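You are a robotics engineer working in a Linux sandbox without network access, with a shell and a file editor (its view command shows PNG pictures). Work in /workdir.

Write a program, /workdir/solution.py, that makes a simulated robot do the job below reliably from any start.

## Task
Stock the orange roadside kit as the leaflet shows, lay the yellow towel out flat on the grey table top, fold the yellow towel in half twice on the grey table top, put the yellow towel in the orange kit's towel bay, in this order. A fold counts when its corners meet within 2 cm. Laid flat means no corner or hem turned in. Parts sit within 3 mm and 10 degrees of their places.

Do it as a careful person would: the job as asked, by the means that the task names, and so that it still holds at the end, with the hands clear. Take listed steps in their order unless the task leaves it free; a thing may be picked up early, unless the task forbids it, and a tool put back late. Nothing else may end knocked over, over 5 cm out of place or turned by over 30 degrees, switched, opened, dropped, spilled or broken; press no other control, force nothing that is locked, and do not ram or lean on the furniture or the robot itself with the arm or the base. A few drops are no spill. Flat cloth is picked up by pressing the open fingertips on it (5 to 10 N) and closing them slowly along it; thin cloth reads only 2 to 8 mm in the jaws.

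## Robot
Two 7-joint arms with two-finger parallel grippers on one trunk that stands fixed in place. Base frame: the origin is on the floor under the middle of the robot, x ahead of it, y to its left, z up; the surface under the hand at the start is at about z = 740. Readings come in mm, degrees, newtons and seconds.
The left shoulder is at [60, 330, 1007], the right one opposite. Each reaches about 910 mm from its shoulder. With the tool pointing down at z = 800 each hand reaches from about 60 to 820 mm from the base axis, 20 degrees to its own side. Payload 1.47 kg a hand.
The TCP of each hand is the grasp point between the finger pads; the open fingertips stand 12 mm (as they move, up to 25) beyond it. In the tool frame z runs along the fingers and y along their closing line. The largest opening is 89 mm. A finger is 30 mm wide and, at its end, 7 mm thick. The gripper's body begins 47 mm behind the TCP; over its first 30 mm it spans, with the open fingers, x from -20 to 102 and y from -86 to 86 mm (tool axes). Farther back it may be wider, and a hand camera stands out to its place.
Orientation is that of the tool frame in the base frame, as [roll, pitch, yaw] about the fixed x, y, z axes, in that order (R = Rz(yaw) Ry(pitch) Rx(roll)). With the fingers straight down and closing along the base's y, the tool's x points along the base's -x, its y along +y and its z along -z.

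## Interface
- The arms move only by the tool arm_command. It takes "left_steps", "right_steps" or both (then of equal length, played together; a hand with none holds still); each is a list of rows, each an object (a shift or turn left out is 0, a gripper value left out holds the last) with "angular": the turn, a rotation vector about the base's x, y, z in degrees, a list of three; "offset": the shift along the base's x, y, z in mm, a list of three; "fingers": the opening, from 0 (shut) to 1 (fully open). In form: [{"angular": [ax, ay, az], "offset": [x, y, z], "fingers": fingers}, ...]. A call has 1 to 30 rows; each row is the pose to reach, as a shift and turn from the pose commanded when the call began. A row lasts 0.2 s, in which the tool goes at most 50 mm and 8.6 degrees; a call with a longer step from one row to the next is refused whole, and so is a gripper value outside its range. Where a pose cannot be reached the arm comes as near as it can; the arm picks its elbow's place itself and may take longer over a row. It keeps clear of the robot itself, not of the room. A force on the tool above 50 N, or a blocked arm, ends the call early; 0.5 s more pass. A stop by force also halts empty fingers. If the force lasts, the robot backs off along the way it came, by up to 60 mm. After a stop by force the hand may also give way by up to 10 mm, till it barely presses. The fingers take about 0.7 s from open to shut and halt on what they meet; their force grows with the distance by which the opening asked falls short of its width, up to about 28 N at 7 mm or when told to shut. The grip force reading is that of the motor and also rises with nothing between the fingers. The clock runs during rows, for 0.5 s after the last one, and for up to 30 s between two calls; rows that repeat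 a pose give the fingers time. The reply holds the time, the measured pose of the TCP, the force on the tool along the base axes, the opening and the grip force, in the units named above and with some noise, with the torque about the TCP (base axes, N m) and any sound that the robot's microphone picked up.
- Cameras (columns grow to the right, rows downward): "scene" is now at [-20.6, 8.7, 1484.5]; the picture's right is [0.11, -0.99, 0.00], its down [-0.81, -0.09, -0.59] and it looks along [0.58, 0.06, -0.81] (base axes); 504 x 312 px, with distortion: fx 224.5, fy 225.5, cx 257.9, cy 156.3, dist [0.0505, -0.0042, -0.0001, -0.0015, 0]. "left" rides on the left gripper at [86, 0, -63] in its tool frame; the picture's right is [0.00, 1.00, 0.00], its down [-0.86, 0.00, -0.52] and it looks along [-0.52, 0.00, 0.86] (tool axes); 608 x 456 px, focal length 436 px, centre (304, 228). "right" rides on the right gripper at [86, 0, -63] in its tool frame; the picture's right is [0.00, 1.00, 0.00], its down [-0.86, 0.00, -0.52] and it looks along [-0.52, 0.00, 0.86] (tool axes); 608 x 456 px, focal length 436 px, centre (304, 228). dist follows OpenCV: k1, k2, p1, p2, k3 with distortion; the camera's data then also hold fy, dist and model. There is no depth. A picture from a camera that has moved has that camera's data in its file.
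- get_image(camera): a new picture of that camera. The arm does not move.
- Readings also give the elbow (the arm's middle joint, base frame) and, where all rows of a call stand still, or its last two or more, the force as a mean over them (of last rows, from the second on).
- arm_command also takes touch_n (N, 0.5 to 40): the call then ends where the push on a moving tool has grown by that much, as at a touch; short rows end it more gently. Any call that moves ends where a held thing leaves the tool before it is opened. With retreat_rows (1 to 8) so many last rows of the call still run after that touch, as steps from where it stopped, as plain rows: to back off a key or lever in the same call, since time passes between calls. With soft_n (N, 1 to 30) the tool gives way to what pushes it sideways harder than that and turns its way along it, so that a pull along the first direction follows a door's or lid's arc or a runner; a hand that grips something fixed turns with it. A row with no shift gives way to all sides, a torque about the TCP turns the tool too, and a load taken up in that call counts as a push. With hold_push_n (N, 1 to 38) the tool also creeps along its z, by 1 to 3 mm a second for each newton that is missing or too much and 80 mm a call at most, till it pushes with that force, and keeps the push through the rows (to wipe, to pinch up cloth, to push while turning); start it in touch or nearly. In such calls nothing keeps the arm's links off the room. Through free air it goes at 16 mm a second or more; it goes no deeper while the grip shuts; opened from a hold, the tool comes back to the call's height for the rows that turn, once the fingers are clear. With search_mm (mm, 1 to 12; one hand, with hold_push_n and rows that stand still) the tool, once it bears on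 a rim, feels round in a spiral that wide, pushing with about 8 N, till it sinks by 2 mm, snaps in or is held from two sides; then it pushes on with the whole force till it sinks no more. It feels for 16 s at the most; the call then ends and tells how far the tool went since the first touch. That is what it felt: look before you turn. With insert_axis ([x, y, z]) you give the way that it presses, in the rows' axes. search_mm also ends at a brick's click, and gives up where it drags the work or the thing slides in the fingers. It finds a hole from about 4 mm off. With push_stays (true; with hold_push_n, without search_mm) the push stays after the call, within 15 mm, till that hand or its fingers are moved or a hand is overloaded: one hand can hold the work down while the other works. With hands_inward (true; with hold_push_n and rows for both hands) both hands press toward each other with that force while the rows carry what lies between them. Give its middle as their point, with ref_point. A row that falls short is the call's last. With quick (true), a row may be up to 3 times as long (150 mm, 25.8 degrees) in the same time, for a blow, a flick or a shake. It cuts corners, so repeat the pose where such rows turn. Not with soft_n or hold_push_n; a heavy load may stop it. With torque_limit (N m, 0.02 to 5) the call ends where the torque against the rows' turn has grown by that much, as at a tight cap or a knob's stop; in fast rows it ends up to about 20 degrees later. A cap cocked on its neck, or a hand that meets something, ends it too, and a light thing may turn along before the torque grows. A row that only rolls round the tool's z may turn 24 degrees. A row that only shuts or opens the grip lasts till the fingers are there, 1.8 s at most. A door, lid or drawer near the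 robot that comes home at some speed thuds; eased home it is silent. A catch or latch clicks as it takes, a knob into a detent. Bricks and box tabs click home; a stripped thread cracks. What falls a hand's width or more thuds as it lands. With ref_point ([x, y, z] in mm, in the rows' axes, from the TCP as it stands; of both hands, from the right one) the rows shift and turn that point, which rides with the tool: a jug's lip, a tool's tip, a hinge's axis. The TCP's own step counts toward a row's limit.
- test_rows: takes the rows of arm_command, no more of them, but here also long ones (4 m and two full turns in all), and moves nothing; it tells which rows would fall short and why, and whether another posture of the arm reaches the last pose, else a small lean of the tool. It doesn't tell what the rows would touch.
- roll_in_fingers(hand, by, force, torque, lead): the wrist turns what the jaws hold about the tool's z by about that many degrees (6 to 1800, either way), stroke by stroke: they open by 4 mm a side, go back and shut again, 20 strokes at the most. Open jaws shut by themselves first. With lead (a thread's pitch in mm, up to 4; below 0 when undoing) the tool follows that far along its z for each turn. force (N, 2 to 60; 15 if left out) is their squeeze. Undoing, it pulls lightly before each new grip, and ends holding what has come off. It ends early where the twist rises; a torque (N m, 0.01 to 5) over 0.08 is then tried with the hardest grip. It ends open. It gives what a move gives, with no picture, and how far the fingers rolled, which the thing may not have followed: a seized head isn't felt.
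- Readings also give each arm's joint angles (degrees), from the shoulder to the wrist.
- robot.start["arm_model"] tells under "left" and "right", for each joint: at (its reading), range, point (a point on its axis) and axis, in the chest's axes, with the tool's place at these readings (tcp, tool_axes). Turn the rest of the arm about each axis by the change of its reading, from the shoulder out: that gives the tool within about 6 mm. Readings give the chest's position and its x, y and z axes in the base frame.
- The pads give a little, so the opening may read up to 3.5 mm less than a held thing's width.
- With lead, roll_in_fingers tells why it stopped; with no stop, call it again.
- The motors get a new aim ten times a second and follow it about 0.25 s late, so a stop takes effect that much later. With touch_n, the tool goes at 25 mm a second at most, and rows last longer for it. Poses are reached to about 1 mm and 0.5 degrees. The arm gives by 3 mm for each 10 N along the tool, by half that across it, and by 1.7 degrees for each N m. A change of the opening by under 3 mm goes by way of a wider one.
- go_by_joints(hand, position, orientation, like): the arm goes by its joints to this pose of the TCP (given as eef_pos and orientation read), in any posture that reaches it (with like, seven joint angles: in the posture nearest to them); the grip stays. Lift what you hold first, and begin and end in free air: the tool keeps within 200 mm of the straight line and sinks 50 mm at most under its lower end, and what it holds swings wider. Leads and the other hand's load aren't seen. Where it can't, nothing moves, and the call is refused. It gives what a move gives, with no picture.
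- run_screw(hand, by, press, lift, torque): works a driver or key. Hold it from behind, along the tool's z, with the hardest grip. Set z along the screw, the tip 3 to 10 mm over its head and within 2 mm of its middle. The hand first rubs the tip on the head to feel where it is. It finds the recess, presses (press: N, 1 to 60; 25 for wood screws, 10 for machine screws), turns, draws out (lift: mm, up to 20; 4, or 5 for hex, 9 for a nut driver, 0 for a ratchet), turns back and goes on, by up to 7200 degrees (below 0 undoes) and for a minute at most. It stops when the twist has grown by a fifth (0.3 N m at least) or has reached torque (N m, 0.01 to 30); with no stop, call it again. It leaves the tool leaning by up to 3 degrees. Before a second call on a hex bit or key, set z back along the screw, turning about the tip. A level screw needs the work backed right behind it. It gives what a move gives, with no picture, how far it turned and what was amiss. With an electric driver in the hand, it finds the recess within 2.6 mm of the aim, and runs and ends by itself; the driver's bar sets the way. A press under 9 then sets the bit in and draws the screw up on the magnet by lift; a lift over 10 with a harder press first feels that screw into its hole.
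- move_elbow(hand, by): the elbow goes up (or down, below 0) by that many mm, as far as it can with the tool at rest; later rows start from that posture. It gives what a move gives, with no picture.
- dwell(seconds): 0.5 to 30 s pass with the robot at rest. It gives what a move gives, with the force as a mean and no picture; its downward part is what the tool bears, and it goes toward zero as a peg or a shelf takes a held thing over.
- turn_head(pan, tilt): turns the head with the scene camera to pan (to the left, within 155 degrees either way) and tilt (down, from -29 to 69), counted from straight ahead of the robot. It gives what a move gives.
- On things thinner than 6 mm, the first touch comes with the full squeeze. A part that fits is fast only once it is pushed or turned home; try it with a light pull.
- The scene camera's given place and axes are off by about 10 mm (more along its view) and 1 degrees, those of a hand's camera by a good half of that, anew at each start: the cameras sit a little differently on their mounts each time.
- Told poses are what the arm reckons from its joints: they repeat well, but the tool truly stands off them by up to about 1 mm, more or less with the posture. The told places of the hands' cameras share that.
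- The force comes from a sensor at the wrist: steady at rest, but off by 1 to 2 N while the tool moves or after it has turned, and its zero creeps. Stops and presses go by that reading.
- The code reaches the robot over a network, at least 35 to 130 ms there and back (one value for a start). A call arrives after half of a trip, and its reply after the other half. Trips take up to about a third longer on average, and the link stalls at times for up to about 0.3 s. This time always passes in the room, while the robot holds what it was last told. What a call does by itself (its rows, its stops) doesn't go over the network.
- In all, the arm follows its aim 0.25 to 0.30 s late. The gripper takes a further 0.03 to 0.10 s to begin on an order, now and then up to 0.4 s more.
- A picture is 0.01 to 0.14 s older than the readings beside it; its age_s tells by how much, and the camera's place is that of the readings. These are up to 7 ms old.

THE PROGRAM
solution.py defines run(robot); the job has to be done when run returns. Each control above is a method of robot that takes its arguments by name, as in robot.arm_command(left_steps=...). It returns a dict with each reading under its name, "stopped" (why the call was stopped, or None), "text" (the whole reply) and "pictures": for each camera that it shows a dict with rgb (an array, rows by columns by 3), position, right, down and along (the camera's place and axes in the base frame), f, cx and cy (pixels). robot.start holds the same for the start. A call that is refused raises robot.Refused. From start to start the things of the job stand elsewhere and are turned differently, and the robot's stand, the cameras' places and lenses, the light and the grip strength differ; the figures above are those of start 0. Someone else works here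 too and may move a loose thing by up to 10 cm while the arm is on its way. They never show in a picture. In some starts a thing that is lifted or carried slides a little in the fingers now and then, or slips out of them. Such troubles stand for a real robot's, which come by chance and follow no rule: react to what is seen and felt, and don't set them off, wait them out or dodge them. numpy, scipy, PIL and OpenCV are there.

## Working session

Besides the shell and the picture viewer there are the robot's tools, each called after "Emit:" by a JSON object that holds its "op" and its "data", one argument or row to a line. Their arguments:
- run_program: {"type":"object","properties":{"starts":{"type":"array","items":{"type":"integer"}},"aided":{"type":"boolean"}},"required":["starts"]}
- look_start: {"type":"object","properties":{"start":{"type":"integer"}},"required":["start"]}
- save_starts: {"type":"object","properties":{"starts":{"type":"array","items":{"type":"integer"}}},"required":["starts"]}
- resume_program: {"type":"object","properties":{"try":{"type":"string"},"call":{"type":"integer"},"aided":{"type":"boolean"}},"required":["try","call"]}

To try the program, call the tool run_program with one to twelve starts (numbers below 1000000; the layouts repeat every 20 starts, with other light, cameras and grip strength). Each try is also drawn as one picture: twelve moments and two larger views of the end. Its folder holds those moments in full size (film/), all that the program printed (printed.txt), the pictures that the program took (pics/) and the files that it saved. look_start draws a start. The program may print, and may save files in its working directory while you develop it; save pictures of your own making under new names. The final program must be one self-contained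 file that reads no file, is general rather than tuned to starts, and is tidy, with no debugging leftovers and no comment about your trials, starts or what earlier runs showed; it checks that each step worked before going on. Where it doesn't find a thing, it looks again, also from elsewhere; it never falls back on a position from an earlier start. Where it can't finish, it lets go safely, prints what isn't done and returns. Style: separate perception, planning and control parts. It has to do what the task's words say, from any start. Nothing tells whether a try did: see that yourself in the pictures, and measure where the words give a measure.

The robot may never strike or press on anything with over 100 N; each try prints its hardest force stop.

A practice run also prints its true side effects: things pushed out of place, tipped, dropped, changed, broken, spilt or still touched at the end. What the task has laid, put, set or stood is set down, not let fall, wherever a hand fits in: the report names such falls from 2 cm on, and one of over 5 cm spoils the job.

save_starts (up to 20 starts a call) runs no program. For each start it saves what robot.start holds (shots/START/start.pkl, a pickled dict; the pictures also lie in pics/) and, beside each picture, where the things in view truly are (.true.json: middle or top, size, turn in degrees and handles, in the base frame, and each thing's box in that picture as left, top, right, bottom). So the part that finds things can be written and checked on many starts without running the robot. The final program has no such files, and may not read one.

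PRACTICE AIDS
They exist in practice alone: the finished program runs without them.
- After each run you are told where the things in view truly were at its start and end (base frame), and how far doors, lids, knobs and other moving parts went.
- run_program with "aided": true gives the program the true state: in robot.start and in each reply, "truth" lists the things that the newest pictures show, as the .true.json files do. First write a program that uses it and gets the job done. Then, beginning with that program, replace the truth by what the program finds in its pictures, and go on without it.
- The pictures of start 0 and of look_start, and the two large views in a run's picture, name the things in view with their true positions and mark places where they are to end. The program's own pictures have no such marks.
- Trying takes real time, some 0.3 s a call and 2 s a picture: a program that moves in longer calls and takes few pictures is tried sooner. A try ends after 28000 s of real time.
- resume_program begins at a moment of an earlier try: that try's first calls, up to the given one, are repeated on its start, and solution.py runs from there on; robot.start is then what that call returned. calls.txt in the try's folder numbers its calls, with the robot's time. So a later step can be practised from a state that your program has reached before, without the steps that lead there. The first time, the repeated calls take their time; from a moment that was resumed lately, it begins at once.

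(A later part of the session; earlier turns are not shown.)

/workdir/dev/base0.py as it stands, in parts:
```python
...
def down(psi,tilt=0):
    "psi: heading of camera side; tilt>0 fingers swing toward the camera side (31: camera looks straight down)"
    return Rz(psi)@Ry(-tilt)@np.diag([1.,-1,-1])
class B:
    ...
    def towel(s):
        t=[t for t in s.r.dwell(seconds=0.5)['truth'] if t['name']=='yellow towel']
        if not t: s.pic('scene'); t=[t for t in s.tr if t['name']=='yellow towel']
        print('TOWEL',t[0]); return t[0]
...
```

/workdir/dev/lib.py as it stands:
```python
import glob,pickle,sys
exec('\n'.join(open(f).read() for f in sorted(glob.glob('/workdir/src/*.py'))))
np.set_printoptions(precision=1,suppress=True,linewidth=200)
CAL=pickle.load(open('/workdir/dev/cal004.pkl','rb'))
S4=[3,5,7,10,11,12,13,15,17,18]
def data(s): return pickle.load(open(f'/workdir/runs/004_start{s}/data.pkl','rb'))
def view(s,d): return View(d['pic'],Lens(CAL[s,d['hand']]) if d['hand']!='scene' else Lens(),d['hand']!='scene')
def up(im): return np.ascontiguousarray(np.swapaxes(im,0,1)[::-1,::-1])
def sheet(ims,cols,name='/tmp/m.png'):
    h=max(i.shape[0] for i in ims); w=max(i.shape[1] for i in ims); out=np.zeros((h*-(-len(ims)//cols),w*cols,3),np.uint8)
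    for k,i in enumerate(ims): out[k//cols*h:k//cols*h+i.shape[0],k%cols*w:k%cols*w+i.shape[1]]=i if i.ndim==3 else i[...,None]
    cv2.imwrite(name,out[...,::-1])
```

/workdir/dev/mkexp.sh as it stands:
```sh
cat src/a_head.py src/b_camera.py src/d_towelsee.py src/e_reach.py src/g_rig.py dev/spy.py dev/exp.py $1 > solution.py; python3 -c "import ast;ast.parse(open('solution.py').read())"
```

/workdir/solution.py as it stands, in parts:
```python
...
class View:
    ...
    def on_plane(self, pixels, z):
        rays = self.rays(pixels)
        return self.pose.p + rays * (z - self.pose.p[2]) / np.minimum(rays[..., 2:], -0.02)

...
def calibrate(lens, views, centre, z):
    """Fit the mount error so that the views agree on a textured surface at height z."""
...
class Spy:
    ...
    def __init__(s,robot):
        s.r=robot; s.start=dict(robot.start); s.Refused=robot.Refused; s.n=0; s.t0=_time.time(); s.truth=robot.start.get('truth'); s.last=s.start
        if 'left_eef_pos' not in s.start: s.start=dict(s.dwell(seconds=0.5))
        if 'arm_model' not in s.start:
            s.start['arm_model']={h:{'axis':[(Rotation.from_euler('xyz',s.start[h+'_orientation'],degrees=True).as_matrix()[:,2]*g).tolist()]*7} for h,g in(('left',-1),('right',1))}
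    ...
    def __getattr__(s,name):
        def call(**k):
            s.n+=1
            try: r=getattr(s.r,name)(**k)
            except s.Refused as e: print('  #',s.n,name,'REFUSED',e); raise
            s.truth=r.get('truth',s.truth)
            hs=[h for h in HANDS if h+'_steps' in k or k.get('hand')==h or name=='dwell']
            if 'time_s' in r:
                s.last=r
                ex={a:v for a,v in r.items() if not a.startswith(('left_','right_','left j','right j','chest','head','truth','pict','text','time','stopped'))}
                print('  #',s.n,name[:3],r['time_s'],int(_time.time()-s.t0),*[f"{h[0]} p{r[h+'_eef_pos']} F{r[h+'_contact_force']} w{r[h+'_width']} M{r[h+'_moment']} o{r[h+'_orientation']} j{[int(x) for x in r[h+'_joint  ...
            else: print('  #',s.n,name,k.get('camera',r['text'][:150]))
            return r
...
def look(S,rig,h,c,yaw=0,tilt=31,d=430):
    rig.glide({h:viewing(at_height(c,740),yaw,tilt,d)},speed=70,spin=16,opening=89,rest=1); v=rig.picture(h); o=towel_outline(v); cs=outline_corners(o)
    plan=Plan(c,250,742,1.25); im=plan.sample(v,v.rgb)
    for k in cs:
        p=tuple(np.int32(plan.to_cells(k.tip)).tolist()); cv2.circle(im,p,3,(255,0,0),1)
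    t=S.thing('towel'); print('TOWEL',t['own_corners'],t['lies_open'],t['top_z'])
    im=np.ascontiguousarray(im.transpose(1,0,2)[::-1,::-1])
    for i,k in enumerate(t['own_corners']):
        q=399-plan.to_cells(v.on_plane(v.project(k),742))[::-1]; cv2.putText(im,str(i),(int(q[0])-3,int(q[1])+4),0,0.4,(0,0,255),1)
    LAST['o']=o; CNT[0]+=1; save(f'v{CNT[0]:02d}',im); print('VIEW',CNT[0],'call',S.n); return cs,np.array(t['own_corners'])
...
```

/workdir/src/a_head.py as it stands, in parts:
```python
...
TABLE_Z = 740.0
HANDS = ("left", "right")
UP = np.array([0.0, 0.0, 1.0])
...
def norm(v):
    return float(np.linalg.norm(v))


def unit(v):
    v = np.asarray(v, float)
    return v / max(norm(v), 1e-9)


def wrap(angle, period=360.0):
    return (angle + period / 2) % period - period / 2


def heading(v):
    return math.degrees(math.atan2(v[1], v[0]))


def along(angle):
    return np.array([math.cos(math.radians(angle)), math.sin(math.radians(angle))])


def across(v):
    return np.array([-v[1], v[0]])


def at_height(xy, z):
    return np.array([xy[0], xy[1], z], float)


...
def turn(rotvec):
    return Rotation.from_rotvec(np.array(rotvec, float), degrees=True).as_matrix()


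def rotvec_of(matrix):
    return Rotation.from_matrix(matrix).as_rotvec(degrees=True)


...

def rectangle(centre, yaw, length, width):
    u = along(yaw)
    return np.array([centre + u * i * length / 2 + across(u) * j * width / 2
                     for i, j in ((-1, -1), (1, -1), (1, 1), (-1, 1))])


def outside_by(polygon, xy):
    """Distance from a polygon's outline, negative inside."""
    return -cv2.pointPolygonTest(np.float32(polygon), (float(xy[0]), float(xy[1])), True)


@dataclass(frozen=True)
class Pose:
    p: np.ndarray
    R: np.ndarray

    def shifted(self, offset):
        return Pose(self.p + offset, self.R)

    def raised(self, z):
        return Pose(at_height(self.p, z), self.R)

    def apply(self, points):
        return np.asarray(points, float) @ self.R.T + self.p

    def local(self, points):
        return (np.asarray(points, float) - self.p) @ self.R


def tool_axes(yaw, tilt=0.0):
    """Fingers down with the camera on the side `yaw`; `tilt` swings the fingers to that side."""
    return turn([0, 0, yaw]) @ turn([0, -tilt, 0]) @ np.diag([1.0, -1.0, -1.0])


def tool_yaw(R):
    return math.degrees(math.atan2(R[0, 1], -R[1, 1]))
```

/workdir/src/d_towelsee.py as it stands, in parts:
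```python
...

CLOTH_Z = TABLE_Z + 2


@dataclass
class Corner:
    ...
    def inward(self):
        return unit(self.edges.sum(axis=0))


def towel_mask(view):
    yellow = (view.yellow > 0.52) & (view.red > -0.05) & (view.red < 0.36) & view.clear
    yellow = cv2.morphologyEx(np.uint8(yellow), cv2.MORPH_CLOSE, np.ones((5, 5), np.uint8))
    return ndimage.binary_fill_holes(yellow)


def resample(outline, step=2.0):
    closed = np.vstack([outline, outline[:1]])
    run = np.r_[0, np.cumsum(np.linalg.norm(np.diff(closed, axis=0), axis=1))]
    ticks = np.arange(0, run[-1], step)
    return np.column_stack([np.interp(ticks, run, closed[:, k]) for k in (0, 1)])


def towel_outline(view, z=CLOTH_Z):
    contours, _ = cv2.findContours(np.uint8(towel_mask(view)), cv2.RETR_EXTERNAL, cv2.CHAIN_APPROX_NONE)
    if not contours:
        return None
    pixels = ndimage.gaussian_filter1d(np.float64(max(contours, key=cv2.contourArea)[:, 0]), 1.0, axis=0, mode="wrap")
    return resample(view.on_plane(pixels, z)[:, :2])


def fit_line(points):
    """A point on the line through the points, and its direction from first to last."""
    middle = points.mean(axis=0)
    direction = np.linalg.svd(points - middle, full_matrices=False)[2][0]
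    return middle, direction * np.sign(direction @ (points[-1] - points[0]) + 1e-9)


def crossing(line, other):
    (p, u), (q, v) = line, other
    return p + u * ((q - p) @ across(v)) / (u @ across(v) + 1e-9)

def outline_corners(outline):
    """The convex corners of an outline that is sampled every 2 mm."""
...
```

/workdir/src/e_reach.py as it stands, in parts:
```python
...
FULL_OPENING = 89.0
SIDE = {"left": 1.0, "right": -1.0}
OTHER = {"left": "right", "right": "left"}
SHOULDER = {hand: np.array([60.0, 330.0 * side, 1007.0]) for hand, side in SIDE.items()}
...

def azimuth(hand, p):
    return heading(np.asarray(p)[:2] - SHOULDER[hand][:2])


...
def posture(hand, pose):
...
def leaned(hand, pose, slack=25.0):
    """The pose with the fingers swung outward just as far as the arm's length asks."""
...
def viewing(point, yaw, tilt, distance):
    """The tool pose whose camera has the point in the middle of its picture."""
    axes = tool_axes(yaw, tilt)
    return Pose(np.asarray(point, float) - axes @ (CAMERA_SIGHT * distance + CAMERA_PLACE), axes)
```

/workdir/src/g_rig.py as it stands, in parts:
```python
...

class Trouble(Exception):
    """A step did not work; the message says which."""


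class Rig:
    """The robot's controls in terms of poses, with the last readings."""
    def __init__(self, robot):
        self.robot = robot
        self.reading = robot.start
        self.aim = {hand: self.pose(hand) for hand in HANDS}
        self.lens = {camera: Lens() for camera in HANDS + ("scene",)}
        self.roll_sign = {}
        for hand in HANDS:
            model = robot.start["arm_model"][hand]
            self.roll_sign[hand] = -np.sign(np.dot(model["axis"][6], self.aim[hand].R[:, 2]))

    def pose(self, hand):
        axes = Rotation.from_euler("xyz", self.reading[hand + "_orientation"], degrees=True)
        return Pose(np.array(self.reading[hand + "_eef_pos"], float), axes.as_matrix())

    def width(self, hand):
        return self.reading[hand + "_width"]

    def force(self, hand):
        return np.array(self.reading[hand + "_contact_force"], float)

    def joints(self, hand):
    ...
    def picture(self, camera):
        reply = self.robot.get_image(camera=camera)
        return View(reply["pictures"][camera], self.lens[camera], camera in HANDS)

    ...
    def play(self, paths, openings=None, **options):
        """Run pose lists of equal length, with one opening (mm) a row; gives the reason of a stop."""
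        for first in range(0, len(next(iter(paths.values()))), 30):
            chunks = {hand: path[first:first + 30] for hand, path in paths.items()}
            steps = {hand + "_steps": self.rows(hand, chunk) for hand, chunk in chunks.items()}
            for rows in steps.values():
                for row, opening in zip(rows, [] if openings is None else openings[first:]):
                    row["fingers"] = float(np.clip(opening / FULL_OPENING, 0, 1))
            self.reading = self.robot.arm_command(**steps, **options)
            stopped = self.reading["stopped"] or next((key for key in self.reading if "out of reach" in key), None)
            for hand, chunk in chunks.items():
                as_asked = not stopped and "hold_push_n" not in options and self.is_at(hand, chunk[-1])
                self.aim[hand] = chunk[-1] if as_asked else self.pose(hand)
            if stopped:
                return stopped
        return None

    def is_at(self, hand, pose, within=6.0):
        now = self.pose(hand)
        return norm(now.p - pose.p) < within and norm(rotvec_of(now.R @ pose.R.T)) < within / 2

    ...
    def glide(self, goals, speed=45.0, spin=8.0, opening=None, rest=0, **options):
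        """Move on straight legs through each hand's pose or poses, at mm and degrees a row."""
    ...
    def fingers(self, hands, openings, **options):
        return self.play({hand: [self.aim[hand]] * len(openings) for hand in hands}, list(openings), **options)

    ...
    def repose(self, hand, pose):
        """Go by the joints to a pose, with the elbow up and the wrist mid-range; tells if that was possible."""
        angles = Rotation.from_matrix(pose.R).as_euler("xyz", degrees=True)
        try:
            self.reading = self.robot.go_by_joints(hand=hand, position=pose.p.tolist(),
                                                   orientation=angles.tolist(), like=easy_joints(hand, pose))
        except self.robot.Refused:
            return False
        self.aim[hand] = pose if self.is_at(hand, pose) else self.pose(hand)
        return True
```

View /tmp/m.png

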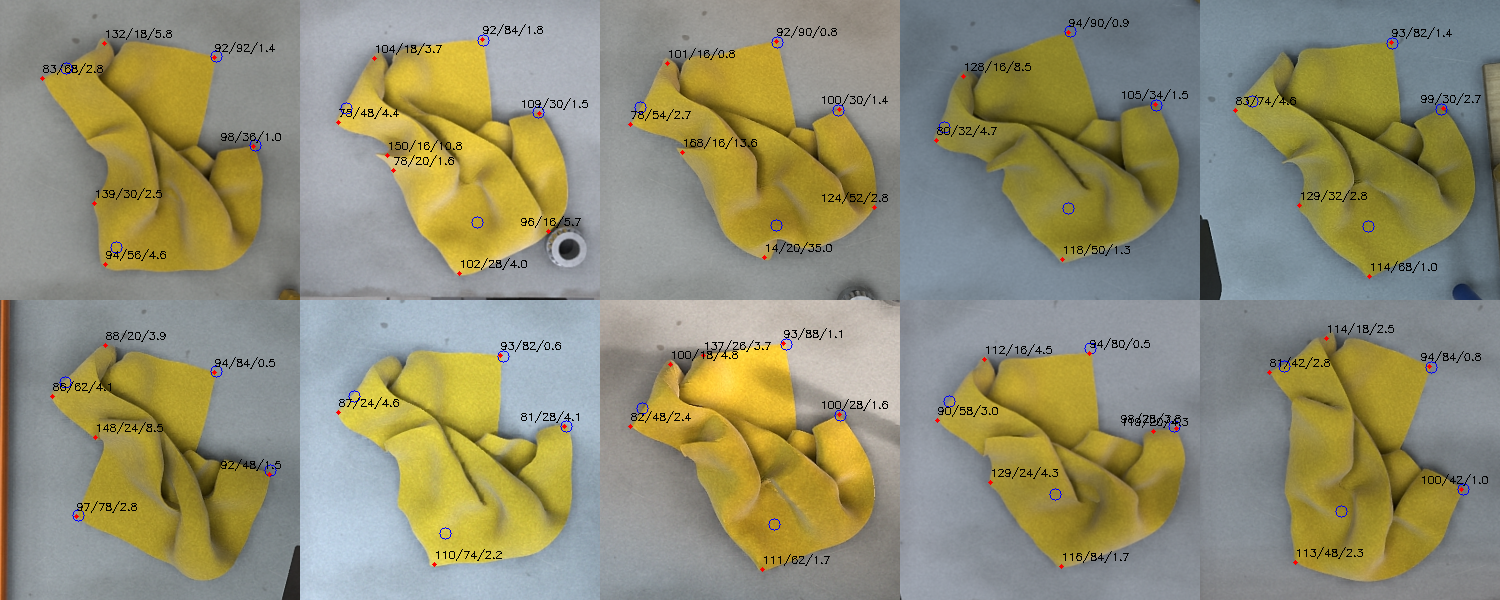

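```bash
cd /workdir && for r in 020 022 023; do grep -B5 -m1 PINCH runs/${r}_start10/log.txt | sed 's/\.0,/,/g;s/\.0\]/]/g;s/, /,/g;s/ [joM]\[[^]]*\]//g;s/hold_push_n=\(....\)[0-9]*/H\1/' | cut -c1-170; done; grep -B6 "PINCH .80" runs/024_start10/log.txt | sed 's/\.0,/,/g;s/\.0\]/]/g;s/, /,/g;s/ [jo]\[[^]]*\]//g;s/hold_push_n=\(....\)[0-9]*/H\1/' | cut -c1-170; sed -n 66,70p runs/024_start10/calls.txt | cut -c1-300
```

```text
  # 9 arm 151.9 28 l p[498.6,-70.8,759.8] F[-0.6,-0.7,12.8] w62.9 r p[374.7,-59.9,763.8] F[2.4,0.8,12.6] w59.2 H13.7  
  # 10 arm 157.6 49 l p[498.2,-70.8,760] F[-0.9,-0.1,13.8] w42.9 r p[375.2,-59.5,766.7] F[1.2,1.2,13.9] w40.0 H13.7  
  # 11 arm 159.1 56 l p[496.6,-68.7,764.5] F[-0.9,0,5.4] w40.7 r p[372.7,-60.8,767.4] F[0.3,1.2,6.4] w39.2  
  # 12 arm 161.3 68 l p[497.5,-69,767] F[-2.4,1.9,10] w3.7 r p[373,-61,768.1] F[1,0,8.1] w4.1  
  # 13 arm 162.3 77 l p[496,-67.5,780.8] F[-1.2,0.1,0.1] w3.7 r p[371.2,-62.1,779.6] F[0.2,0.9,3.3] w4.1  
PINCH [80,60,40] 12 771 {'left': 3.7,'right': 4.1}
  # 17 arm 163.6 50 l p[498.3,-70.8,765.4] F[-1.2,0.8,13.9] w47.7 r p[374,-68.1,766.5] F[0,-0.4,14.4] w45.9 H11.6  
  # 18 arm 164.8 54 l p[498.7,-70.7,767] F[-0.5,-0.2,12.8] w31.4 r p[373.9,-68.6,768.1] F[0.1,0,13.3] w30.3 H11.6  
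  # 19 arm 165.6 58 l p[497.8,-69.8,767] F[0.6,-0.7,7.2] w30.7 r p[373.4,-68.5,768.3] F[1.4,0.3,8] w30.0  
  # 20 arm 171.2 85 l p[496.7,-69.9,767.2] F[-1,-1.2,7.2] w3.3 r p[372.9,-68.3,768.6] F[0.4,0.4,7.5] w5.2  
  # 21 arm 172.1 90 l p[495.3,-67.8,776.1] F[-0.4,0.3,0.2] w3.0 r p[371.6,-69.7,779.8] F[0.1,0.8,3.4] w5.2  
PINCH [64,48,32] 10 771 {'left': 3,'right': 5.2}
  # 17 arm 163.4 58 l p[481.9,-111.8,766.4] F[-0.6,1,12.6] w39.2 r p[358.6,-100.6,767.4] F[0,0.4,12.2] w38.1 H11.6  
  # 18 arm 164.6 63 l p[481.7,-112.1,767.1] F[-1.6,1.5,13.1] w26.6 r p[358.4,-101.4,768.1] F[0.1,0.6,9.8] w26.6 H11.6  
  # 19 arm 165.4 67 l p[481.5,-111.7,767.2] F[-0.5,0,8.2] w26.3 r p[358.1,-101.3,768.2] F[0.9,0.3,8] w26.6  
  # 20 arm 171.0 93 l p[481.1,-111.7,767.1] F[-0.3,-0.2,8.2] w4.4 r p[357.9,-101.5,768] F[0.2,1.5,6.6] w2.2  
  # 21 arm 172.4 100 l p[479.2,-110.1,776] F[-0.6,0,0.2] w2.2 r p[356.1,-102.9,781.3] F[0.1,0.7,3.7] w2.2  
PINCH [54,40,27] 10 770 {'left': 2.2,'right': 2.2}
  # 48 arm 190.8 255 l p[414.5,45.3,761.1] F[-1.3,2.4,14.7] w61.4 M[0.12,0.06,-0.04] H12.5  
  # 49 arm 192.7 264 l p[414,44.4,763.6] F[0.2,-0.4,9.7] w43.3 M[0.01,-0.1,0.01] H12.5  
  # 50 arm 193.9 271 l p[414.2,44.7,765.2] F[-0.5,1,11.7] w27.4 M[-0.01,-0.09,-0.01] H12.5  
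  # 51 arm 194.7 276 l p[412.7,46.5,767.8] F[-0.3,1,2.9] w25.2 M[-0.04,-0.09,0.01]  
  # 52 arm 200.3 301 l p[412.6,46.2,768.8] F[-0.6,0.4,3] w7.8 M[-0.01,-0.08,-0.01]  
  # 53 arm 201.1 305 l p[412.2,46.1,772.8] F[-0.7,0.1,0.6] w7.0 M[-0.01,-0.11,-0.01]  
PINCH [80,60,42,28] 12 773 {'left': 7.0}
66 121.0 s arm_command
67 121.8 s arm_command
68 127.4 s arm_command
69 128.4 s arm_command
70 128.5 s get_image
```

```bash
cd /workdir && grep -h SPAN runs/009*/log.txt
python3 - <<'E'
import re
p='src/d_towelsee.py'; s=open(p).read()
s=s.replace("CLOTH_Z = TABLE_Z + 2\n","CLOTH_Z = TABLE_Z + 2\nTOWEL_SIDE = 294.0\n")
s=s.replace('''        return unit(self.edges.sum(axis=0))

''','''        return unit(self.edges.sum(axis=0))

    @property
    def merit(self):
        """Above zero for what looks like one of the cloth's own corners, lying flat."""
        return min(self.runs.min(), 80) - 2 * abs(self.angle - 92) - 12 * max(self.bluntness - 2, 0)


@dataclass
class Sheet:
    """The towel as it lies: its outline, whether all of that was seen, and the box that fits its sides."""
    outline: np.ndarray
    whole: bool
    corners: list
    box: Box

    @property
    def share(self):
        return cv2.contourArea(np.float32(self.outline)) / TOWEL_SIDE ** 2

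    @property
    def overhang(self):
        return max(outside_by(self.box.corners, point) for point in self.outline)

    @property
    def gaps(self):
        """How far the cloth stays away from each corner of its box."""
        return np.array([outside_by(self.outline, corner) for corner in self.box.corners])

    def square_corner_at(self, xy, within=24.0):
        return next((corner for corner in self.corners if norm(corner.tip - xy) < within
                     and 68 < corner.angle < 114 and corner.bluntness < 4), None)

''')
s=s.replace('''def towel_outline(view, z=CLOTH_Z):
    contours, _ = cv2.findContours(np.uint8(towel_mask(view)), cv2.RETR_EXTERNAL, cv2.CHAIN_APPROX_NONE)
    if not contours:
        return None
    pixels = ndimage.gaussian_filter1d(np.float64(max(contours, key=cv2.contourArea)[:, 0]), 1.0, axis=0, mode="wrap")
    return resample(view.on_plane(pixels, z)[:, :2])


''','')
s+='''def fit_box(outline):
    """The box through the middle stretches of an outline's four sides."""
    yaw = wrap(cv2.minAreaRect(np.float32(outline))[2], 90)
    for _ in range(3):
        axes = np.array([along(yaw), along(yaw + 90)])
        local = outline @ axes.T
        size = np.ptp(local, axis=0)
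        scaled = 2 * (local - local.min(axis=0)) / size - 1
        limits, slants = np.zeros((2, 2)), []
        for k, (end, sign) in itertools.product((0, 1), enumerate((-1, 1))):
            side = local[(np.abs(scaled[:, 1 - k]) < 0.7) & (sign * scaled[:, k] > 0)]
            if len(side) < 8:
                limits[k, end] = sign * (sign * local[:, k]).max()
                continue
            limits[k, end] = np.median(side[:, k])
            slants.append(((2 * k - 1) * np.polyfit(side[:, 1 - k], side[:, k], 1)[0], size[1 - k] ** 2))
        box = Box(limits.mean(axis=1) @ axes, yaw, limits[:, 1] - limits[:, 0])
        if slants:
            slopes, weights = zip(*slants)
            yaw += float(np.clip(math.degrees(np.average(slopes, weights=weights)), -3, 3))
    return box


def find_towel(view, z=CLOTH_Z):
    contours, _ = cv2.findContours(np.uint8(towel_mask(view)), cv2.RETR_EXTERNAL, cv2.CHAIN_APPROX_NONE)
    if not contours:
        return None
    pixels = ndimage.gaussian_filter1d(np.float64(max(contours, key=cv2.contourArea)[:, 0]), 1.0, axis=0, mode="wrap")
    outline = resample(view.on_plane(pixels, z)[:, :2])
    if len(outline) < 100 or cv2.contourArea(np.float32(outline)) < 3000:
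        return None
    margin = cv2.erode(np.uint8(view.clear), np.ones((7, 7), np.uint8), borderValue=0)
    whole = bool(margin[tuple(np.int32(pixels).T[::-1])].all())
    return Sheet(outline, whole, outline_corners(outline), fit_box(outline))


def lies_flat(sheet):
    return (sheet.share > 0.93 and sheet.box.size.min() > TOWEL_SIDE - 10
            and all(sheet.square_corner_at(xy) for xy in sheet.box.corners))


def lies_folded(sheet, folds):
    """A ply that is short on one side sticks out on the other, so a tight outline means that the corners meet."""
    excess = sheet.box.size - TOWEL_SIDE / np.array([2, folds])
    return -12 < excess.min() and excess.max() < 7 and sheet.overhang < 9 and sheet.gaps.max() < 14


'''
open(p,'w').write(s)

p='src/a_head.py'; s=open(p).read()
s=s.replace('''def rectangle(centre, yaw, length, width):
    u = along(yaw)
    return np.array([centre + u * i * length / 2 + across(u) * j * width / 2
                     for i, j in ((-1, -1), (1, -1), (1, 1), (-1, 1))])


''','''@dataclass(frozen=True)
class Box:
    """A level rectangle, and the frame that it spans."""
    centre: np.ndarray
    yaw: float
    size: np.ndarray = (0.0, 0.0)

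    @property
    def axes(self):
        return np.array([along(self.yaw), along(self.yaw + 90)])

    @property
    def corners(self):
        return self.apply(np.array([(-1, -1), (1, -1), (1, 1), (-1, 1)]) * self.size / 2)

    def apply(self, points):
        return np.asarray(points, float) @ self.axes + self.centre

    def local(self, points):
        return (np.asarray(points, float)[..., :2] - self.centre) @ self.axes.T


''')
open(p,'w').write(s)

p='src/e_reach.py'; s=open(p).read()
s=s.replace('''def azimuth(hand, p):''','''def tip_length(opening):
    """How far the fingertips stand beyond the TCP."""
    return float(np.interp(opening, (0, 34, 52, 70, 85, 89), (25.6, 25.0, 23.0, 19.2, 13.7, 12.0)))


def azimuth(hand, p):''')
s+='''def easy_yaw(hand, xy, yaw, limit=160.0):
    """The yaw, or the opposite one if the wrist cannot roll that far."""
    return yaw if abs(wrap(yaw - azimuth(hand, xy))) < limit else wrap(yaw + 180)


'''
open(p,'w').write(s)

p='src/g_rig.py'; s=open(p).read()
s=s.replace('''        self.roll_sign = {}
''','''        self.zero = {hand: np.zeros(3) for hand in HANDS}
        self.roll_sign = {}
''')
s=s.replace('''        return np.array(self.reading[hand + "_contact_force"], float)
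''','''        return np.array(self.reading[hand + "_contact_force"], float) - self.zero[hand]

    def tare(self, hands):
        for hand in hands:
            self.zero[hand] = self.zero[hand] + self.force(hand)

    def push_reading(self, hands, push):
        """What the sensors read when the tools truly push that hard."""
        return float(np.clip(push - np.mean([self.zero[hand] @ self.aim[hand].R[:, 2] for hand in hands]), 1, 38))
''')
s=s.replace('''                as_asked = not stopped and "hold_push_n" not in options and self.is_at(hand, chunk[-1])
                self.aim[hand] = chunk[-1] if as_asked else self.pose(hand)
            if stopped:
                return stopped
        return None
''','''                self._note_aim(hand, chunk[-1], "hold_push_n" in options)
            if stopped:
                return stopped
        return None

    def _note_aim(self, hand, asked, pushed=False):
        """Rows count from the commanded pose, which lies deeper than the measured one under a push."""
        now = self.pose(hand)
        push = -self.force(hand) @ now.R[:, 2]
        if pushed or (push > 3 and (asked.p - now.p) @ now.R[:, 2] > 1):
            now = now.shifted(now.R[:, 2] * GIVE_PER_NEWTON * max(push, 0))
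        keep_place = not pushed and norm(now.p - asked.p) < 1.6
        keep_turn = norm(rotvec_of(now.R @ asked.R.T)) < (2.0 if pushed else 0.9)
        self.aim[hand] = Pose(asked.p if keep_place else now.p, asked.R if keep_turn else now.R)
''')
s=s.replace('''        self.aim[hand] = pose if self.is_at(hand, pose) else self.pose(hand)
        return True
''','''        self._note_aim(hand, pose)
        return True

    def move(self, goals, **options):
        """Glide, and take any stop as trouble."""
        stopped = self.glide(goals, **options)
        if stopped:
            raise Trouble(f"a move ended early: {stopped}")

    def travel(self, goals, opening=None, rest=0):
        """Go briskly with empty hands; an arm that cannot follow is first put back into its easy posture."""
        if self.glide(goals, speed=70, spin=16, opening=opening, rest=rest):
            for hand in goals:
                self.park(hand, by_joints=True)
            self.move(goals, speed=70, spin=16, opening=opening, rest=rest)

    def park(self, hand, by_joints=False):
        home = Pose(np.array([420.0, 400.0 * SIDE[hand], 1040.0]), tool_axes(0))
        if self.aim[hand].p[2] < 900:
            self.glide({hand: leaned(hand, self.aim[hand].raised(930))}, speed=70, spin=16)
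        joints = np.abs(self.joints(hand))
        if (by_joints or joints[2] > 45 or joints[4] > 60 or joints[6] > 145) and self.repose(hand, home):
            return
        if not self.is_at(hand, home) and self.glide({hand: home}, speed=70, spin=16):
            self.repose(hand, home)
''')
s=s.replace('''class Trouble(''','''GIVE_PER_NEWTON = 0.3


class Trouble(''')
open(p,'w').write(s)
E
cat > src/f2_towelplan.py <<'E'
# =============================================================================
# Planning: the towel
# =============================================================================

@dataclass(frozen=True)
class Pinch:
    """The openings through which the pressed fingertips gather cloth, and the widths of a good grip."""
    openings: tuple
    push: float
    widths: tuple
    clamp_z: float


CORNER_PINCH = Pinch((50, 37, 25, 12), 7.0, (1.3, 16.0), TABLE_Z + 25.5)
HEM_PINCH = Pinch((50, 37, 25), 8.0, (1.4, 3.5), TABLE_Z + 25.5)
STRIP_PINCH = Pinch((84, 63, 42), 10.0, (3.2, 6.2), TABLE_Z + 25.5)
CREASE_SCOOP = Pinch((80, 60, 42, 28), 10.0, (3.2, 16.0), TABLE_Z + 28)
CORNER_INSET = 39.0

# A stroke is a list of (way along the table, height of the TCP above it, lean of the wrist along the way).
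TRAIL = ((-130, 430, 0), (-70, 355, 0), (0, 340, 0), (230, 110, 0))
TRAIL_END = ((260, 45, 0),)
DIAGONAL = ((-120, 250, 0), (95, 35, 0))
SPREAD = ((-150, 280, 0), (-120, 250, 0), (-70, 230, 0), (112, 45, 0))
FIRST_FOLD = ((-120, 170, 0), (-95, 140, 0), (-40, 122, 0), (65, 33, 35))
SECOND_FOLD = ((-100, 155, 0), (-90, 138, 0), (-5, 113, 0), (40, 92, 0), (105, 36, 25))
STOW = ((-170, 60, 30), (-60, 60, 30), (48, 40, 30))


def stroke(grips, origin, way, points):
    """Hand poses for a stroke; `grips` gives each hand's offset from the line and its yaw."""
    return {hand: [leaned(hand, Pose(at_height(origin + offset + along(way) * run, TABLE_Z + height),
                                     turn(at_height(along(way + 90) * lean, 0)) @ tool_axes(yaw)))
                   for run, height, lean in points]
            for hand, (offset, yaw) in grips.items()}


def side_by_side(span, yaws):
    return {hand: (np.array([0.0, SIDE[hand] * span / 2]), yaws[hand]) for hand in HANDS}


def corner_grip(hand, corner):
    """Where and how to pinch a corner, and the half turn that the wrist may need for that."""
    spot = corner.tip + corner.inward * CORNER_INSET
    yaw = heading(corner.inward) + 90 * SIDE[hand]
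    return (spot, easy_yaw(hand, spot, yaw)), easy_yaw(hand, spot, yaw) - yaw


def hem_grip(hand, corner):
    """A pinch on the far hem beside a corner; hung from there, the two free corners come apart."""
    hem = corner.edges[np.argmax(corner.edges[:, 0])]
    spot = corner.tip + hem * 52 + across(hem) * 16 * np.sign(across(hem) @ corner.inward)
    return spot, wrap(heading(hem) + 90, 180)


def trailing_corner(sheet, grip, distances):
    """The best corner that lies within the given distances of the hand that drew the towel out."""
    corners = [corner for corner in sheet.corners if distances[0] < norm(corner.tip - grip[:2]) < distances[1]]
    return max(corners, key=lambda corner: corner.merit, default=None)


def near_pair(sheet):
    """The two near corners of a towel that lies almost flat, if both can be pinched."""
    pair = {hand: sheet.square_corner_at(sheet.box.corners[k], 35) for hand, k in (("right", 0), ("left", 3))}
    fit = all(pair.values()) and sheet.share > 0.7 and norm(pair["left"].tip - pair["right"].tip) > 240
    return pair if fit else None


def first_fold_grips(box):
    return {hand: (box.apply([0, SIDE[hand] * (box.size[1] / 2 - 16)]), box.yaw + 90 * SIDE[hand]) for hand in HANDS}


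def second_fold_grips(box):
    """Left on the crease and right on the hems, as near together as the backs of the hands allow."""
    near = 16 - box.size[0] / 2
    return {"left": (box.apply([near + 125, 0]), box.yaw), "right": (box.apply([near, 0]), box.yaw + 180)}


def scoop_grip(box):
    """One finger on the folded towel, the other on the table beyond its crease."""
    return {"left": (box.apply([0, box.size[1] / 2 - 22]), box.yaw)}


def in_frame(grips, box):
    return {hand: (box.local(spot), yaw - box.yaw) for hand, (spot, yaw) in grips.items()}


E
cat > src/i_towel.py <<'E'
# =============================================================================
# Control: the towel
# =============================================================================

class Folder:
    """Spreads, folds and stows the towel."""

    def __init__(self, rig, bench):
        self.rig, self.bench = rig, bench
        self.flip = dict.fromkeys(HANDS, 0.0)

    def look(self, centre, yaw=0.0, tilt=31.0, distance=480.0, z=CLOTH_Z):
        self.rig.travel({"left": viewing(at_height(centre, TABLE_Z), yaw, tilt, distance)}, FULL_OPENING, rest=2)
        return find_towel(self.rig.picture("left"), z)

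    def look_at_all(self, centre, distance=480.0, z=CLOTH_Z):
        """The whole outline, sought from other places if it is not where it was left."""
        self.rig.park("right")
        for _ in range(3):
            sheet = self.look(centre, distance=distance, z=z)
            if sheet and sheet.whole:
                return sheet
            if not sheet:
                self.rig.park("left")
            seen = sheet or find_towel(self.rig.picture("scene"))
            centre, distance = seen.box.centre - [25, 0] if seen else self.bench.middle, 520.0
        if not sheet:
            raise Trouble("the towel is not in sight")
        return sheet

    def press(self, grips, opening, push):
        """Set the open fingertips down on the cloth; gives the reading that stands for the push."""
        rig = self.rig
        above = {hand: leaned(hand, Pose(at_height(spot, TABLE_Z + 150), tool_axes(yaw)), 5)
                 for hand, (spot, yaw) in grips.items()}
        if len(grips) == 2:
            apart = at_height(unit(grips["left"][0] - grips["right"][0]) * 15 + [0, 70], 30)
            above = {hand: [leaned(hand, pose.shifted(apart * SIDE[hand]), 5), pose] for hand, pose in above.items()}
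        rig.travel(above, opening)
        rig.move({hand: leaned(hand, Pose(at_height(spot, self.bench.floor(spot) + tip_length(opening) + 7),
                                          tool_axes(yaw)), 5)
                  for hand, (spot, yaw) in grips.items()}, speed=28, rest=3)
        rig.tare(grips)
        reading = rig.push_reading(grips, push)
        rig.move({hand: rig.aim[hand].shifted(-5 * UP) for hand in grips})
        rig.fingers(grips, [opening] * 3, hold_push_n=reading)
        return reading

    def pinch(self, grips, how):
        """Gather a ridge, clamp it and lift it a little; gives the hands whose grip is no good."""
        rig = self.rig
        reading = self.press(grips, how.openings[0], how.push)
        for opening in how.openings[1:]:
            rig.fingers(grips, [opening], hold_push_n=reading)
        rig.glide({hand: rig.aim[hand].raised(max(how.clamp_z + self.bench.floor(spot) - TABLE_Z, rig.aim[hand].p[2]))
                   for hand, (spot, _) in grips.items()})
        rig.fingers(grips, [0])
        rig.glide({hand: rig.aim[hand].shifted(18 * UP) for hand in grips}, speed=10)
        return [hand for hand in grips if not how.widths[0] < rig.width(hand) < how.widths[1]]

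    def unpinch(self, grips):
        """Put a ridge back and spread it out with the fingertips."""
        rig = self.rig
        rig.glide({hand: rig.aim[hand].raised(TABLE_Z + 30) for hand in grips}, speed=10)
        rig.fingers(grips, [16])
        for opening in (16, 40, 64, 86):
            rig.fingers(grips, [opening], hold_push_n=rig.push_reading(grips, 7))
        rig.glide({hand: rig.aim[hand].raised(TABLE_Z + 140) for hand in grips}, speed=25)
        self.part_hands()

    def part_hands(self):
        self.rig.glide({hand: leaned(hand, self.rig.aim[hand].shifted([0, 90 * SIDE[hand], 0]).raised(TABLE_Z + 180))
                        for hand in HANDS})

    def release(self, hands, opening):
        """Open, and draw the fingers off the cloth along their own length."""
        rig = self.rig
        rig.fingers(hands, [opening])
        rig.glide({hand: rig.aim[hand].shifted(-62 * rig.aim[hand].R[:, 2]) for hand in hands}, speed=20)
        rig.glide({hand: leaned(hand, Pose(at_height(rig.aim[hand].p, TABLE_Z + 150),
                                           tool_axes(tool_yaw(rig.aim[hand].R)))) for hand in hands})

    def put_down(self):
        """Lower whatever cloth the hands hold onto the table and let go of it."""
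        rig = self.rig
        holding = [hand for hand in HANDS if 0.6 < rig.width(hand) < 16]
        if len(holding) == 1:
            rig.park(OTHER[holding[0]])
        if holding:
            middle = np.mean([rig.pose(hand).p[:2] for hand in holding], axis=0)
            grips = {hand: (rig.pose(hand).p[:2] - middle, tool_yaw(rig.pose(hand).R)) for hand in holding}
            height = max(rig.pose(holding[0]).p[2] - TABLE_Z, 120)
            rig.glide(stroke(grips, self.bench.middle, 0, ((-80, height, 0), (30, 45, 0))), speed=25)
            self.release(holding, 50)
        for hand in HANDS:
            rig.park(hand)

    def stretch(self, run, height, span, yaws):
        """Hang the towel between the hands and draw them apart until it is taut; gives their grips."""
        rig = self.rig
        rig.move({hand: leaned(hand, rig.aim[hand].raised(max(rig.aim[hand].p[2], TABLE_Z + 110))) for hand in HANDS})
        rig.move(stroke(side_by_side(span, yaws), self.bench.middle, 0, ((run, height, 0),)), speed=30, rest=1)
        rig.glide({hand: rig.aim[hand].shifted([0, 55 * SIDE[hand], 0]) for hand in HANDS}, speed=4, touch_n=2.0)
        if min(rig.width(hand) for hand in HANDS) < 0.6:
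            raise Trouble("the towel slipped out of a hand")
        return side_by_side(rig.pose("left").p[1] - rig.pose("right").p[1] - 5, yaws)

    def take_corner(self, hand, corner):
        grip, self.flip[hand] = corner_grip(hand, corner)
        return not self.pinch({hand: grip}, CORNER_PINCH)

    def take_trailing(self, distances, by_hem=False):
        """With the left hand, pinch the corner that trails behind the right hand, or the hem beside it."""
        for _ in range(3):
            sheet = self.look(self.bench.middle + [0, 20], 70, 15, 430)
            corner = sheet and trailing_corner(sheet, self.rig.pose("right").p, distances)
            if not corner:
                return False
            if (not self.pinch({"left": hem_grip("left", corner)}, CORNER_PINCH) if by_hem
                    else self.take_corner("left", corner)):
                return True
            self.release(["left"], 50)
        return False

    def take_two_corners(self, sheet):
        """From a heap: draw it out by one corner, hang it by the diagonal, and take the corner that drops."""
        rig, middle = self.rig, self.bench.middle
        corner = max(sheet.corners, key=lambda corner: corner.merit)
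        hand = "left" if norm(corner.tip - SHOULDER["right"][:2]) > 680 else "right"
        rig.park(OTHER[hand])
        if not self.take_corner(hand, corner):
            raise Trouble("no corner of the towel could be pinched")
        grip = {hand: (np.zeros(2), self.flip[hand])}
        rig.move({hand: leaned(hand, rig.aim[hand].raised(TABLE_Z + 210))})
        rig.move(stroke(grip, middle - [20, 0], -90, TRAIL[:1]), speed=40, rest=2)
        rig.move(stroke(grip, middle - [20, 0], -90, TRAIL[1:]), speed=25)
        if hand == "left" or not self.take_trailing((315, 420), by_hem=True):
            rig.move(stroke(grip, middle - [20, 0], -90, TRAIL_END), speed=25)
            self.release([hand], 50)
            raise Trouble("the towel was not held by a corner")
        grips = self.stretch(-120, 280, 260, {"left": 0.0, "right": self.flip["right"]})
        rig.move(stroke(grips, middle, 0, DIAGONAL), speed=25)
        self.release(["left"], 45)
        if not self.take_trailing((205, 300)):
            raise Trouble("the second corner of the towel could not be pinched")

    def spread(self):
        for _ in range(4):
            sheet = self.look_at_all(self.bench.middle)
            if lies_flat(sheet):
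                return sheet
            pair = near_pair(sheet)
            if not pair:
                self.take_two_corners(sheet)
            elif not all(self.take_corner(hand, pair[hand]) for hand in HANDS):
                raise Trouble("the corners of the towel could not be pinched")
            grips = self.stretch(150, 320, 190, {hand: 45 * SIDE[hand] + self.flip[hand] for hand in HANDS})
            self.rig.move(stroke(grips, self.bench.middle, 180, SPREAD), speed=25)
            self.release(HANDS, 50)
        raise Trouble("the towel does not lie flat")

    def fold(self, sheet, folds):
        """Pinch both ends of the middle line, lift until the halves hang together, and lay them down."""
        rig, middle = self.rig, self.bench.middle
        plan_grips, how, origin, way, points = {
            1: (first_fold_grips, HEM_PINCH, middle, 0, FIRST_FOLD),
            2: (second_fold_grips, STRIP_PINCH, middle - [25, 0], 90, SECOND_FOLD)}[folds]
        for _ in range(3):
            grips = plan_grips(sheet.box)
            if not self.pinch(grips, how):
                break
            self.unpinch(grips)
            sheet = self.look_at_all(sheet.box.centre)
            if not (lies_flat(sheet) if folds == 1 else lies_folded(sheet, 1)):
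                raise Trouble("a pinch has rumpled the towel")
        else:
            raise Trouble("the towel could not be pinched for folding")
        rig.move({hand: rig.aim[hand].raised(TABLE_Z + points[0][1]) for hand in HANDS}, speed=25)
        rig.move(stroke(in_frame(grips, sheet.box), origin, way, points[:1]), speed=25, rest=2)
        rig.move(stroke(in_frame(grips, sheet.box), origin, way, points[1:]), speed=20)
        self.release(HANDS, 22)
        self.part_hands()
        sheet = self.look_at_all(origin + along(way) * (points[-1][0] - 60), 430)
        if not lies_folded(sheet, folds):
            raise Trouble("the corners of a fold do not meet")
        return sheet

    def stow(self, sheet):
        """Scoop up the last crease and draw the towel over the rim into its bay."""
        bay = self.bench.bay
        if self.pinch(scoop_grip(sheet.box), CREASE_SCOOP):
            raise Trouble("the folded towel could not be picked up")
        self.rig.move(stroke({"left": (np.zeros(2), bay.yaw)}, bay.apply([-6, 0]), bay.yaw + 90, STOW), speed=20)
        self.release(["left"], 22)
        sheet = self.look_at_all(bay.centre, 380, CLOTH_Z + 6)
        if not lies_folded(sheet, 2) or max(outside_by(bay.corners, point) for point in sheet.outline) > 3:
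            raise Trouble("the towel does not lie folded in its bay")


E
cat > dev/spy.py <<'E'
import time as _time, pickle as _pickle, builtins as _bi, traceback as _tb
np.set_printoptions(precision=1,suppress=True,linewidth=200)
_LOG=open('log.txt','w')
def log(*a): _bi.print(*a,file=_LOG,flush=True)
def print(*a): log('PRINT',*a)
class Spy:
    "logs every robot call to log.txt; keeps pictures with truth in shots.pkl"
    me=None
    def __init__(s,robot):
        Spy.me=s; s.r=robot; s.start=dict(robot.start); s.Refused=robot.Refused; s.n=0; s.t0=_time.time(); s.truth=robot.start.get('truth'); s.last=s.start; s.shots=open('shots.pkl','wb'); s.stack=[]; s.rig=None
        if 'left_eef_pos' not in s.start: s.start=dict(s.dwell(seconds=0.5))
        if 'arm_model' not in s.start:
            s.start['arm_model']={h:{'axis':[(Rotation.from_euler('xyz',s.start[h+'_orientation'],degrees=True).as_matrix()[:,2]*g).tolist()]*7} for h,g in(('left',-1),('right',1))}
    def thing(s,name): return next((t for t in s.truth or [] if t['name'].endswith(name)),None)
    def __getattr__(s,name):
        def call(**k):
            s.n+=1
            try: r=getattr(s.r,name)(**k)
            except s.Refused as e: log('  #',s.n,name,'REFUSED',e); raise
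            s.truth=r.get('truth',s.truth)
            hs=[h for h in HANDS if h+'_steps' in k or k.get('hand')==h or name=='dwell']
            if 'time_s' in r:
                s.last=r
                ex={a:v for a,v in r.items() if not a.startswith(('left_','right_','left j','right j','chest','head','truth','pict','text','time','stopped'))}
                log('  #',s.n,name[:3],r['time_s'],int(_time.time()-s.t0),*[f"{h[0]} p{r[h+'_eef_pos']} F{r[h+'_contact_force']} w{r[h+'_width']} M{r[h+'_moment']} o{r[h+'_orientation']} j{[int(x) for x in r[h+'_joint angles']]}".replace(', ',',') for h in hs],*[f'{a[:5]}={v:.1f}' for a,v in k.items() if a in('touch_n','hold_push_n','search_mm','soft_n')],('STOP '+r['stopped'][:130]) if r['stopped'] else '',ex or '')
            else:
                t=s.thing('towel') if name=='get_image' else None
                log('  #',s.n,name,k.get('camera',r['text'][:150]),*(('TOWEL',np.int32(t['own_corners']).tolist(),t['lies_open'],t['top_z']) if t else ()))
                if name=='get_image':
                    c=k['camera']; _pickle.dump(dict(n=s.n,cam=c,pic=r['pictures'][c],truth=r.get('truth'),stack=list(s.stack),lens=s.rig and s.rig.lens[c].error,read={a:v for a,v in s.last.items() if a.startswith(('left','right','time'))}),s.shots); s.shots.flush()
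            return r
        return call
def trace(cls,names,show=lambda r:''):
    def wrap_(name):
        f=getattr(cls,name)
        def g(self,*a,**k):
            S=Spy.me; tag=name+''.join(f':{x}' for x in a if isinstance(x,(int,str))); S.stack.append(tag); log('>'*len(S.stack),tag)
            try: r=f(self,*a,**k)
            except Trouble as e: log('<'*len(S.stack),tag,'TROUBLE',e); raise
            finally: S.stack.pop()
            log('<'*(len(S.stack)+1),tag,'@',S.n,show(r)); return r
        setattr(cls,name,g)
    for n in names.split(): wrap_(n)
def sheet_text(s): return 'NONE' if not s else f'SHEET c{s.box.centre} yaw {s.box.yaw:.1f} size{s.box.size} share {s.share:.3f} over {s.overhang:.1f} gaps{s.gaps} whole {s.whole}'
_init=Rig.__init__
def _rig_init(self,robot): _init(self,robot); Spy.me.rig=self
Rig.__init__=_rig_init
def save(name,img): cv2.imwrite(name+'.png',np.ascontiguousarray(img[...,::-1]))
E
cat > dev/c1.py <<'E'
trace(Folder,'spread take_two_corners fold stow unpinch put_down take_trailing')
trace(Folder,'look',sheet_text); trace(Folder,'stretch',lambda g:f"SPAN {2*g['left'][0][1]:.0f}")
_pinch=Folder.pinch
def _p(self,grips,how):
    bad=_pinch(self,grips,how); log('PINCH',how.openings,how.clamp_z,{h:(g[0].round(1).tolist(),round(g[1]),self.rig.width(h)) for h,g in grips.items()},'BAD' if bad else '')
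    Spy.me.stack.append('pinched')
    for h in grips: self.rig.picture(h)
    Spy.me.stack.pop(); return bad
Folder.pinch=_p
_move=Rig.move
def _m(self,goals,**k):
    _move(self,goals,**k)
    if k.get('rest')==2 and k.get('speed')==25: Spy.me.stack.append('hang'); self.picture('right'); Spy.me.stack.pop()
Rig.move=_m
class FakeBench:
    def floor(s,xy): return 744 if outside_by(s.bay.corners,xy)<0 else 749 if outside_by(s.board.corners,xy)<0 else 740
def run(robot):
    global HEM_PINCH,STRIP_PINCH,SECOND_FOLD,lies_folded
    S=Spy(robot); rig=Rig(S); tray=np.array(S.thing('tray')['centre'])
    k=int(robot.start['pictures']['scene']['rgb'].sum())%8; log('VARIANT',k)
    if k&1: HEM_PINCH=replace(HEM_PINCH,openings=(56,42,26),clamp_z=769.5)
    if k&2: STRIP_PINCH=replace(STRIP_PINCH,openings=(84,62,38),clamp_z=772)
    if k&4: SECOND_FOLD=((-150,155,0),(-135,132,0),(-60,118,10),(10,90,30),(60,55,42),(110,32,42))
    lies_folded=lambda s,n:True
    for h in HANDS: rig.park(h,True)
    rig.picture('scene'); b=S.thing('board'); bo=np.array(b['centre']); f=tray+[100,0,5]
    V={h:[] for h in HANDS}
    for yaw,tilt,d in((0,20,340),(-60,0,260),(0,0,240),(70,20,280)):
        rig.glide({'left':viewing(f,yaw,tilt,d),'right':viewing(bo,-yaw,tilt,d)},speed=70,spin=16,rest=2)
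        V['left'].append(rig.picture('left'))
    log('CAL',calibrate(rig.lens['left'],V['left'],f,755),rig.lens['left'].error.round(2).tolist())
    B=FakeBench(); B.middle=tray[:2]+[-20,-320]; B.bay=Box(tray[:2]-[65,0],0,np.array([196,204.])); B.board=Box(bo[:2],0,np.array([300,170.]))
    F=Folder(rig,B)
    for t in range(3):
        try: F.stow(F.fold(F.fold(F.spread(),1),2)); break
        except Trouble as e:
            print(e); F.put_down()
            if S.last['time_s']>260: break
E
cat > dev/mk.sh <<'E'
cat src/*.py dev/spy.py "$@" > solution.py; python3 -c "import ast;ast.parse(open('solution.py').read())"; python3 -m pyflakes solution.py 2>/dev/null | grep -i undefined
E
sh dev/mk.sh dev/c1.py; python3 - <<'E'
exec(open('/workdir/dev/lib.py').read())
for s in S4[:4]:
    d=[x for x in data(s) if x['tag']=='towel'][0]; sh=find_towel(view(s,d)); print(sh.box,sh.whole,sh.share,[round(c.merit) for c in sh.corners],lies_flat(sh),lies_folded(sh,2),near_pair(sh))
E
```

```text
SPAN 222.86419631694991
SPAN 223.3774608146489
SPAN 220.4582953757921
SPAN 214.93082608132318
Box(centre=array([469.6,  96.2]), yaw=18.74824709552433, size=array([213.2, 143.9])) True 0.3670231502725234 [-107, 40, -69, 21, 23, 80] False False None
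Box(centre=array([355.8, 151.5]), yaw=41.50107685341474, size=array([204.2, 137.3])) True 0.3509415221374009 [-26, -15, -206, -9, -16, -36, -4, 80] False False None
Box(centre=array([426.2,  50. ]), yaw=43.85893423452733, size=array([200.5, 132.8])) True 0.33609785086048927 [-1, 17, -275, -533, -21, 14, 80] False False None
Box(centre=array([487.8, -76.9]), yaw=-45.41560450372126, size=array([149.1, 210.5])) True 0.36060199970309 [-133, -24, -3, 9, 76] False False None
```

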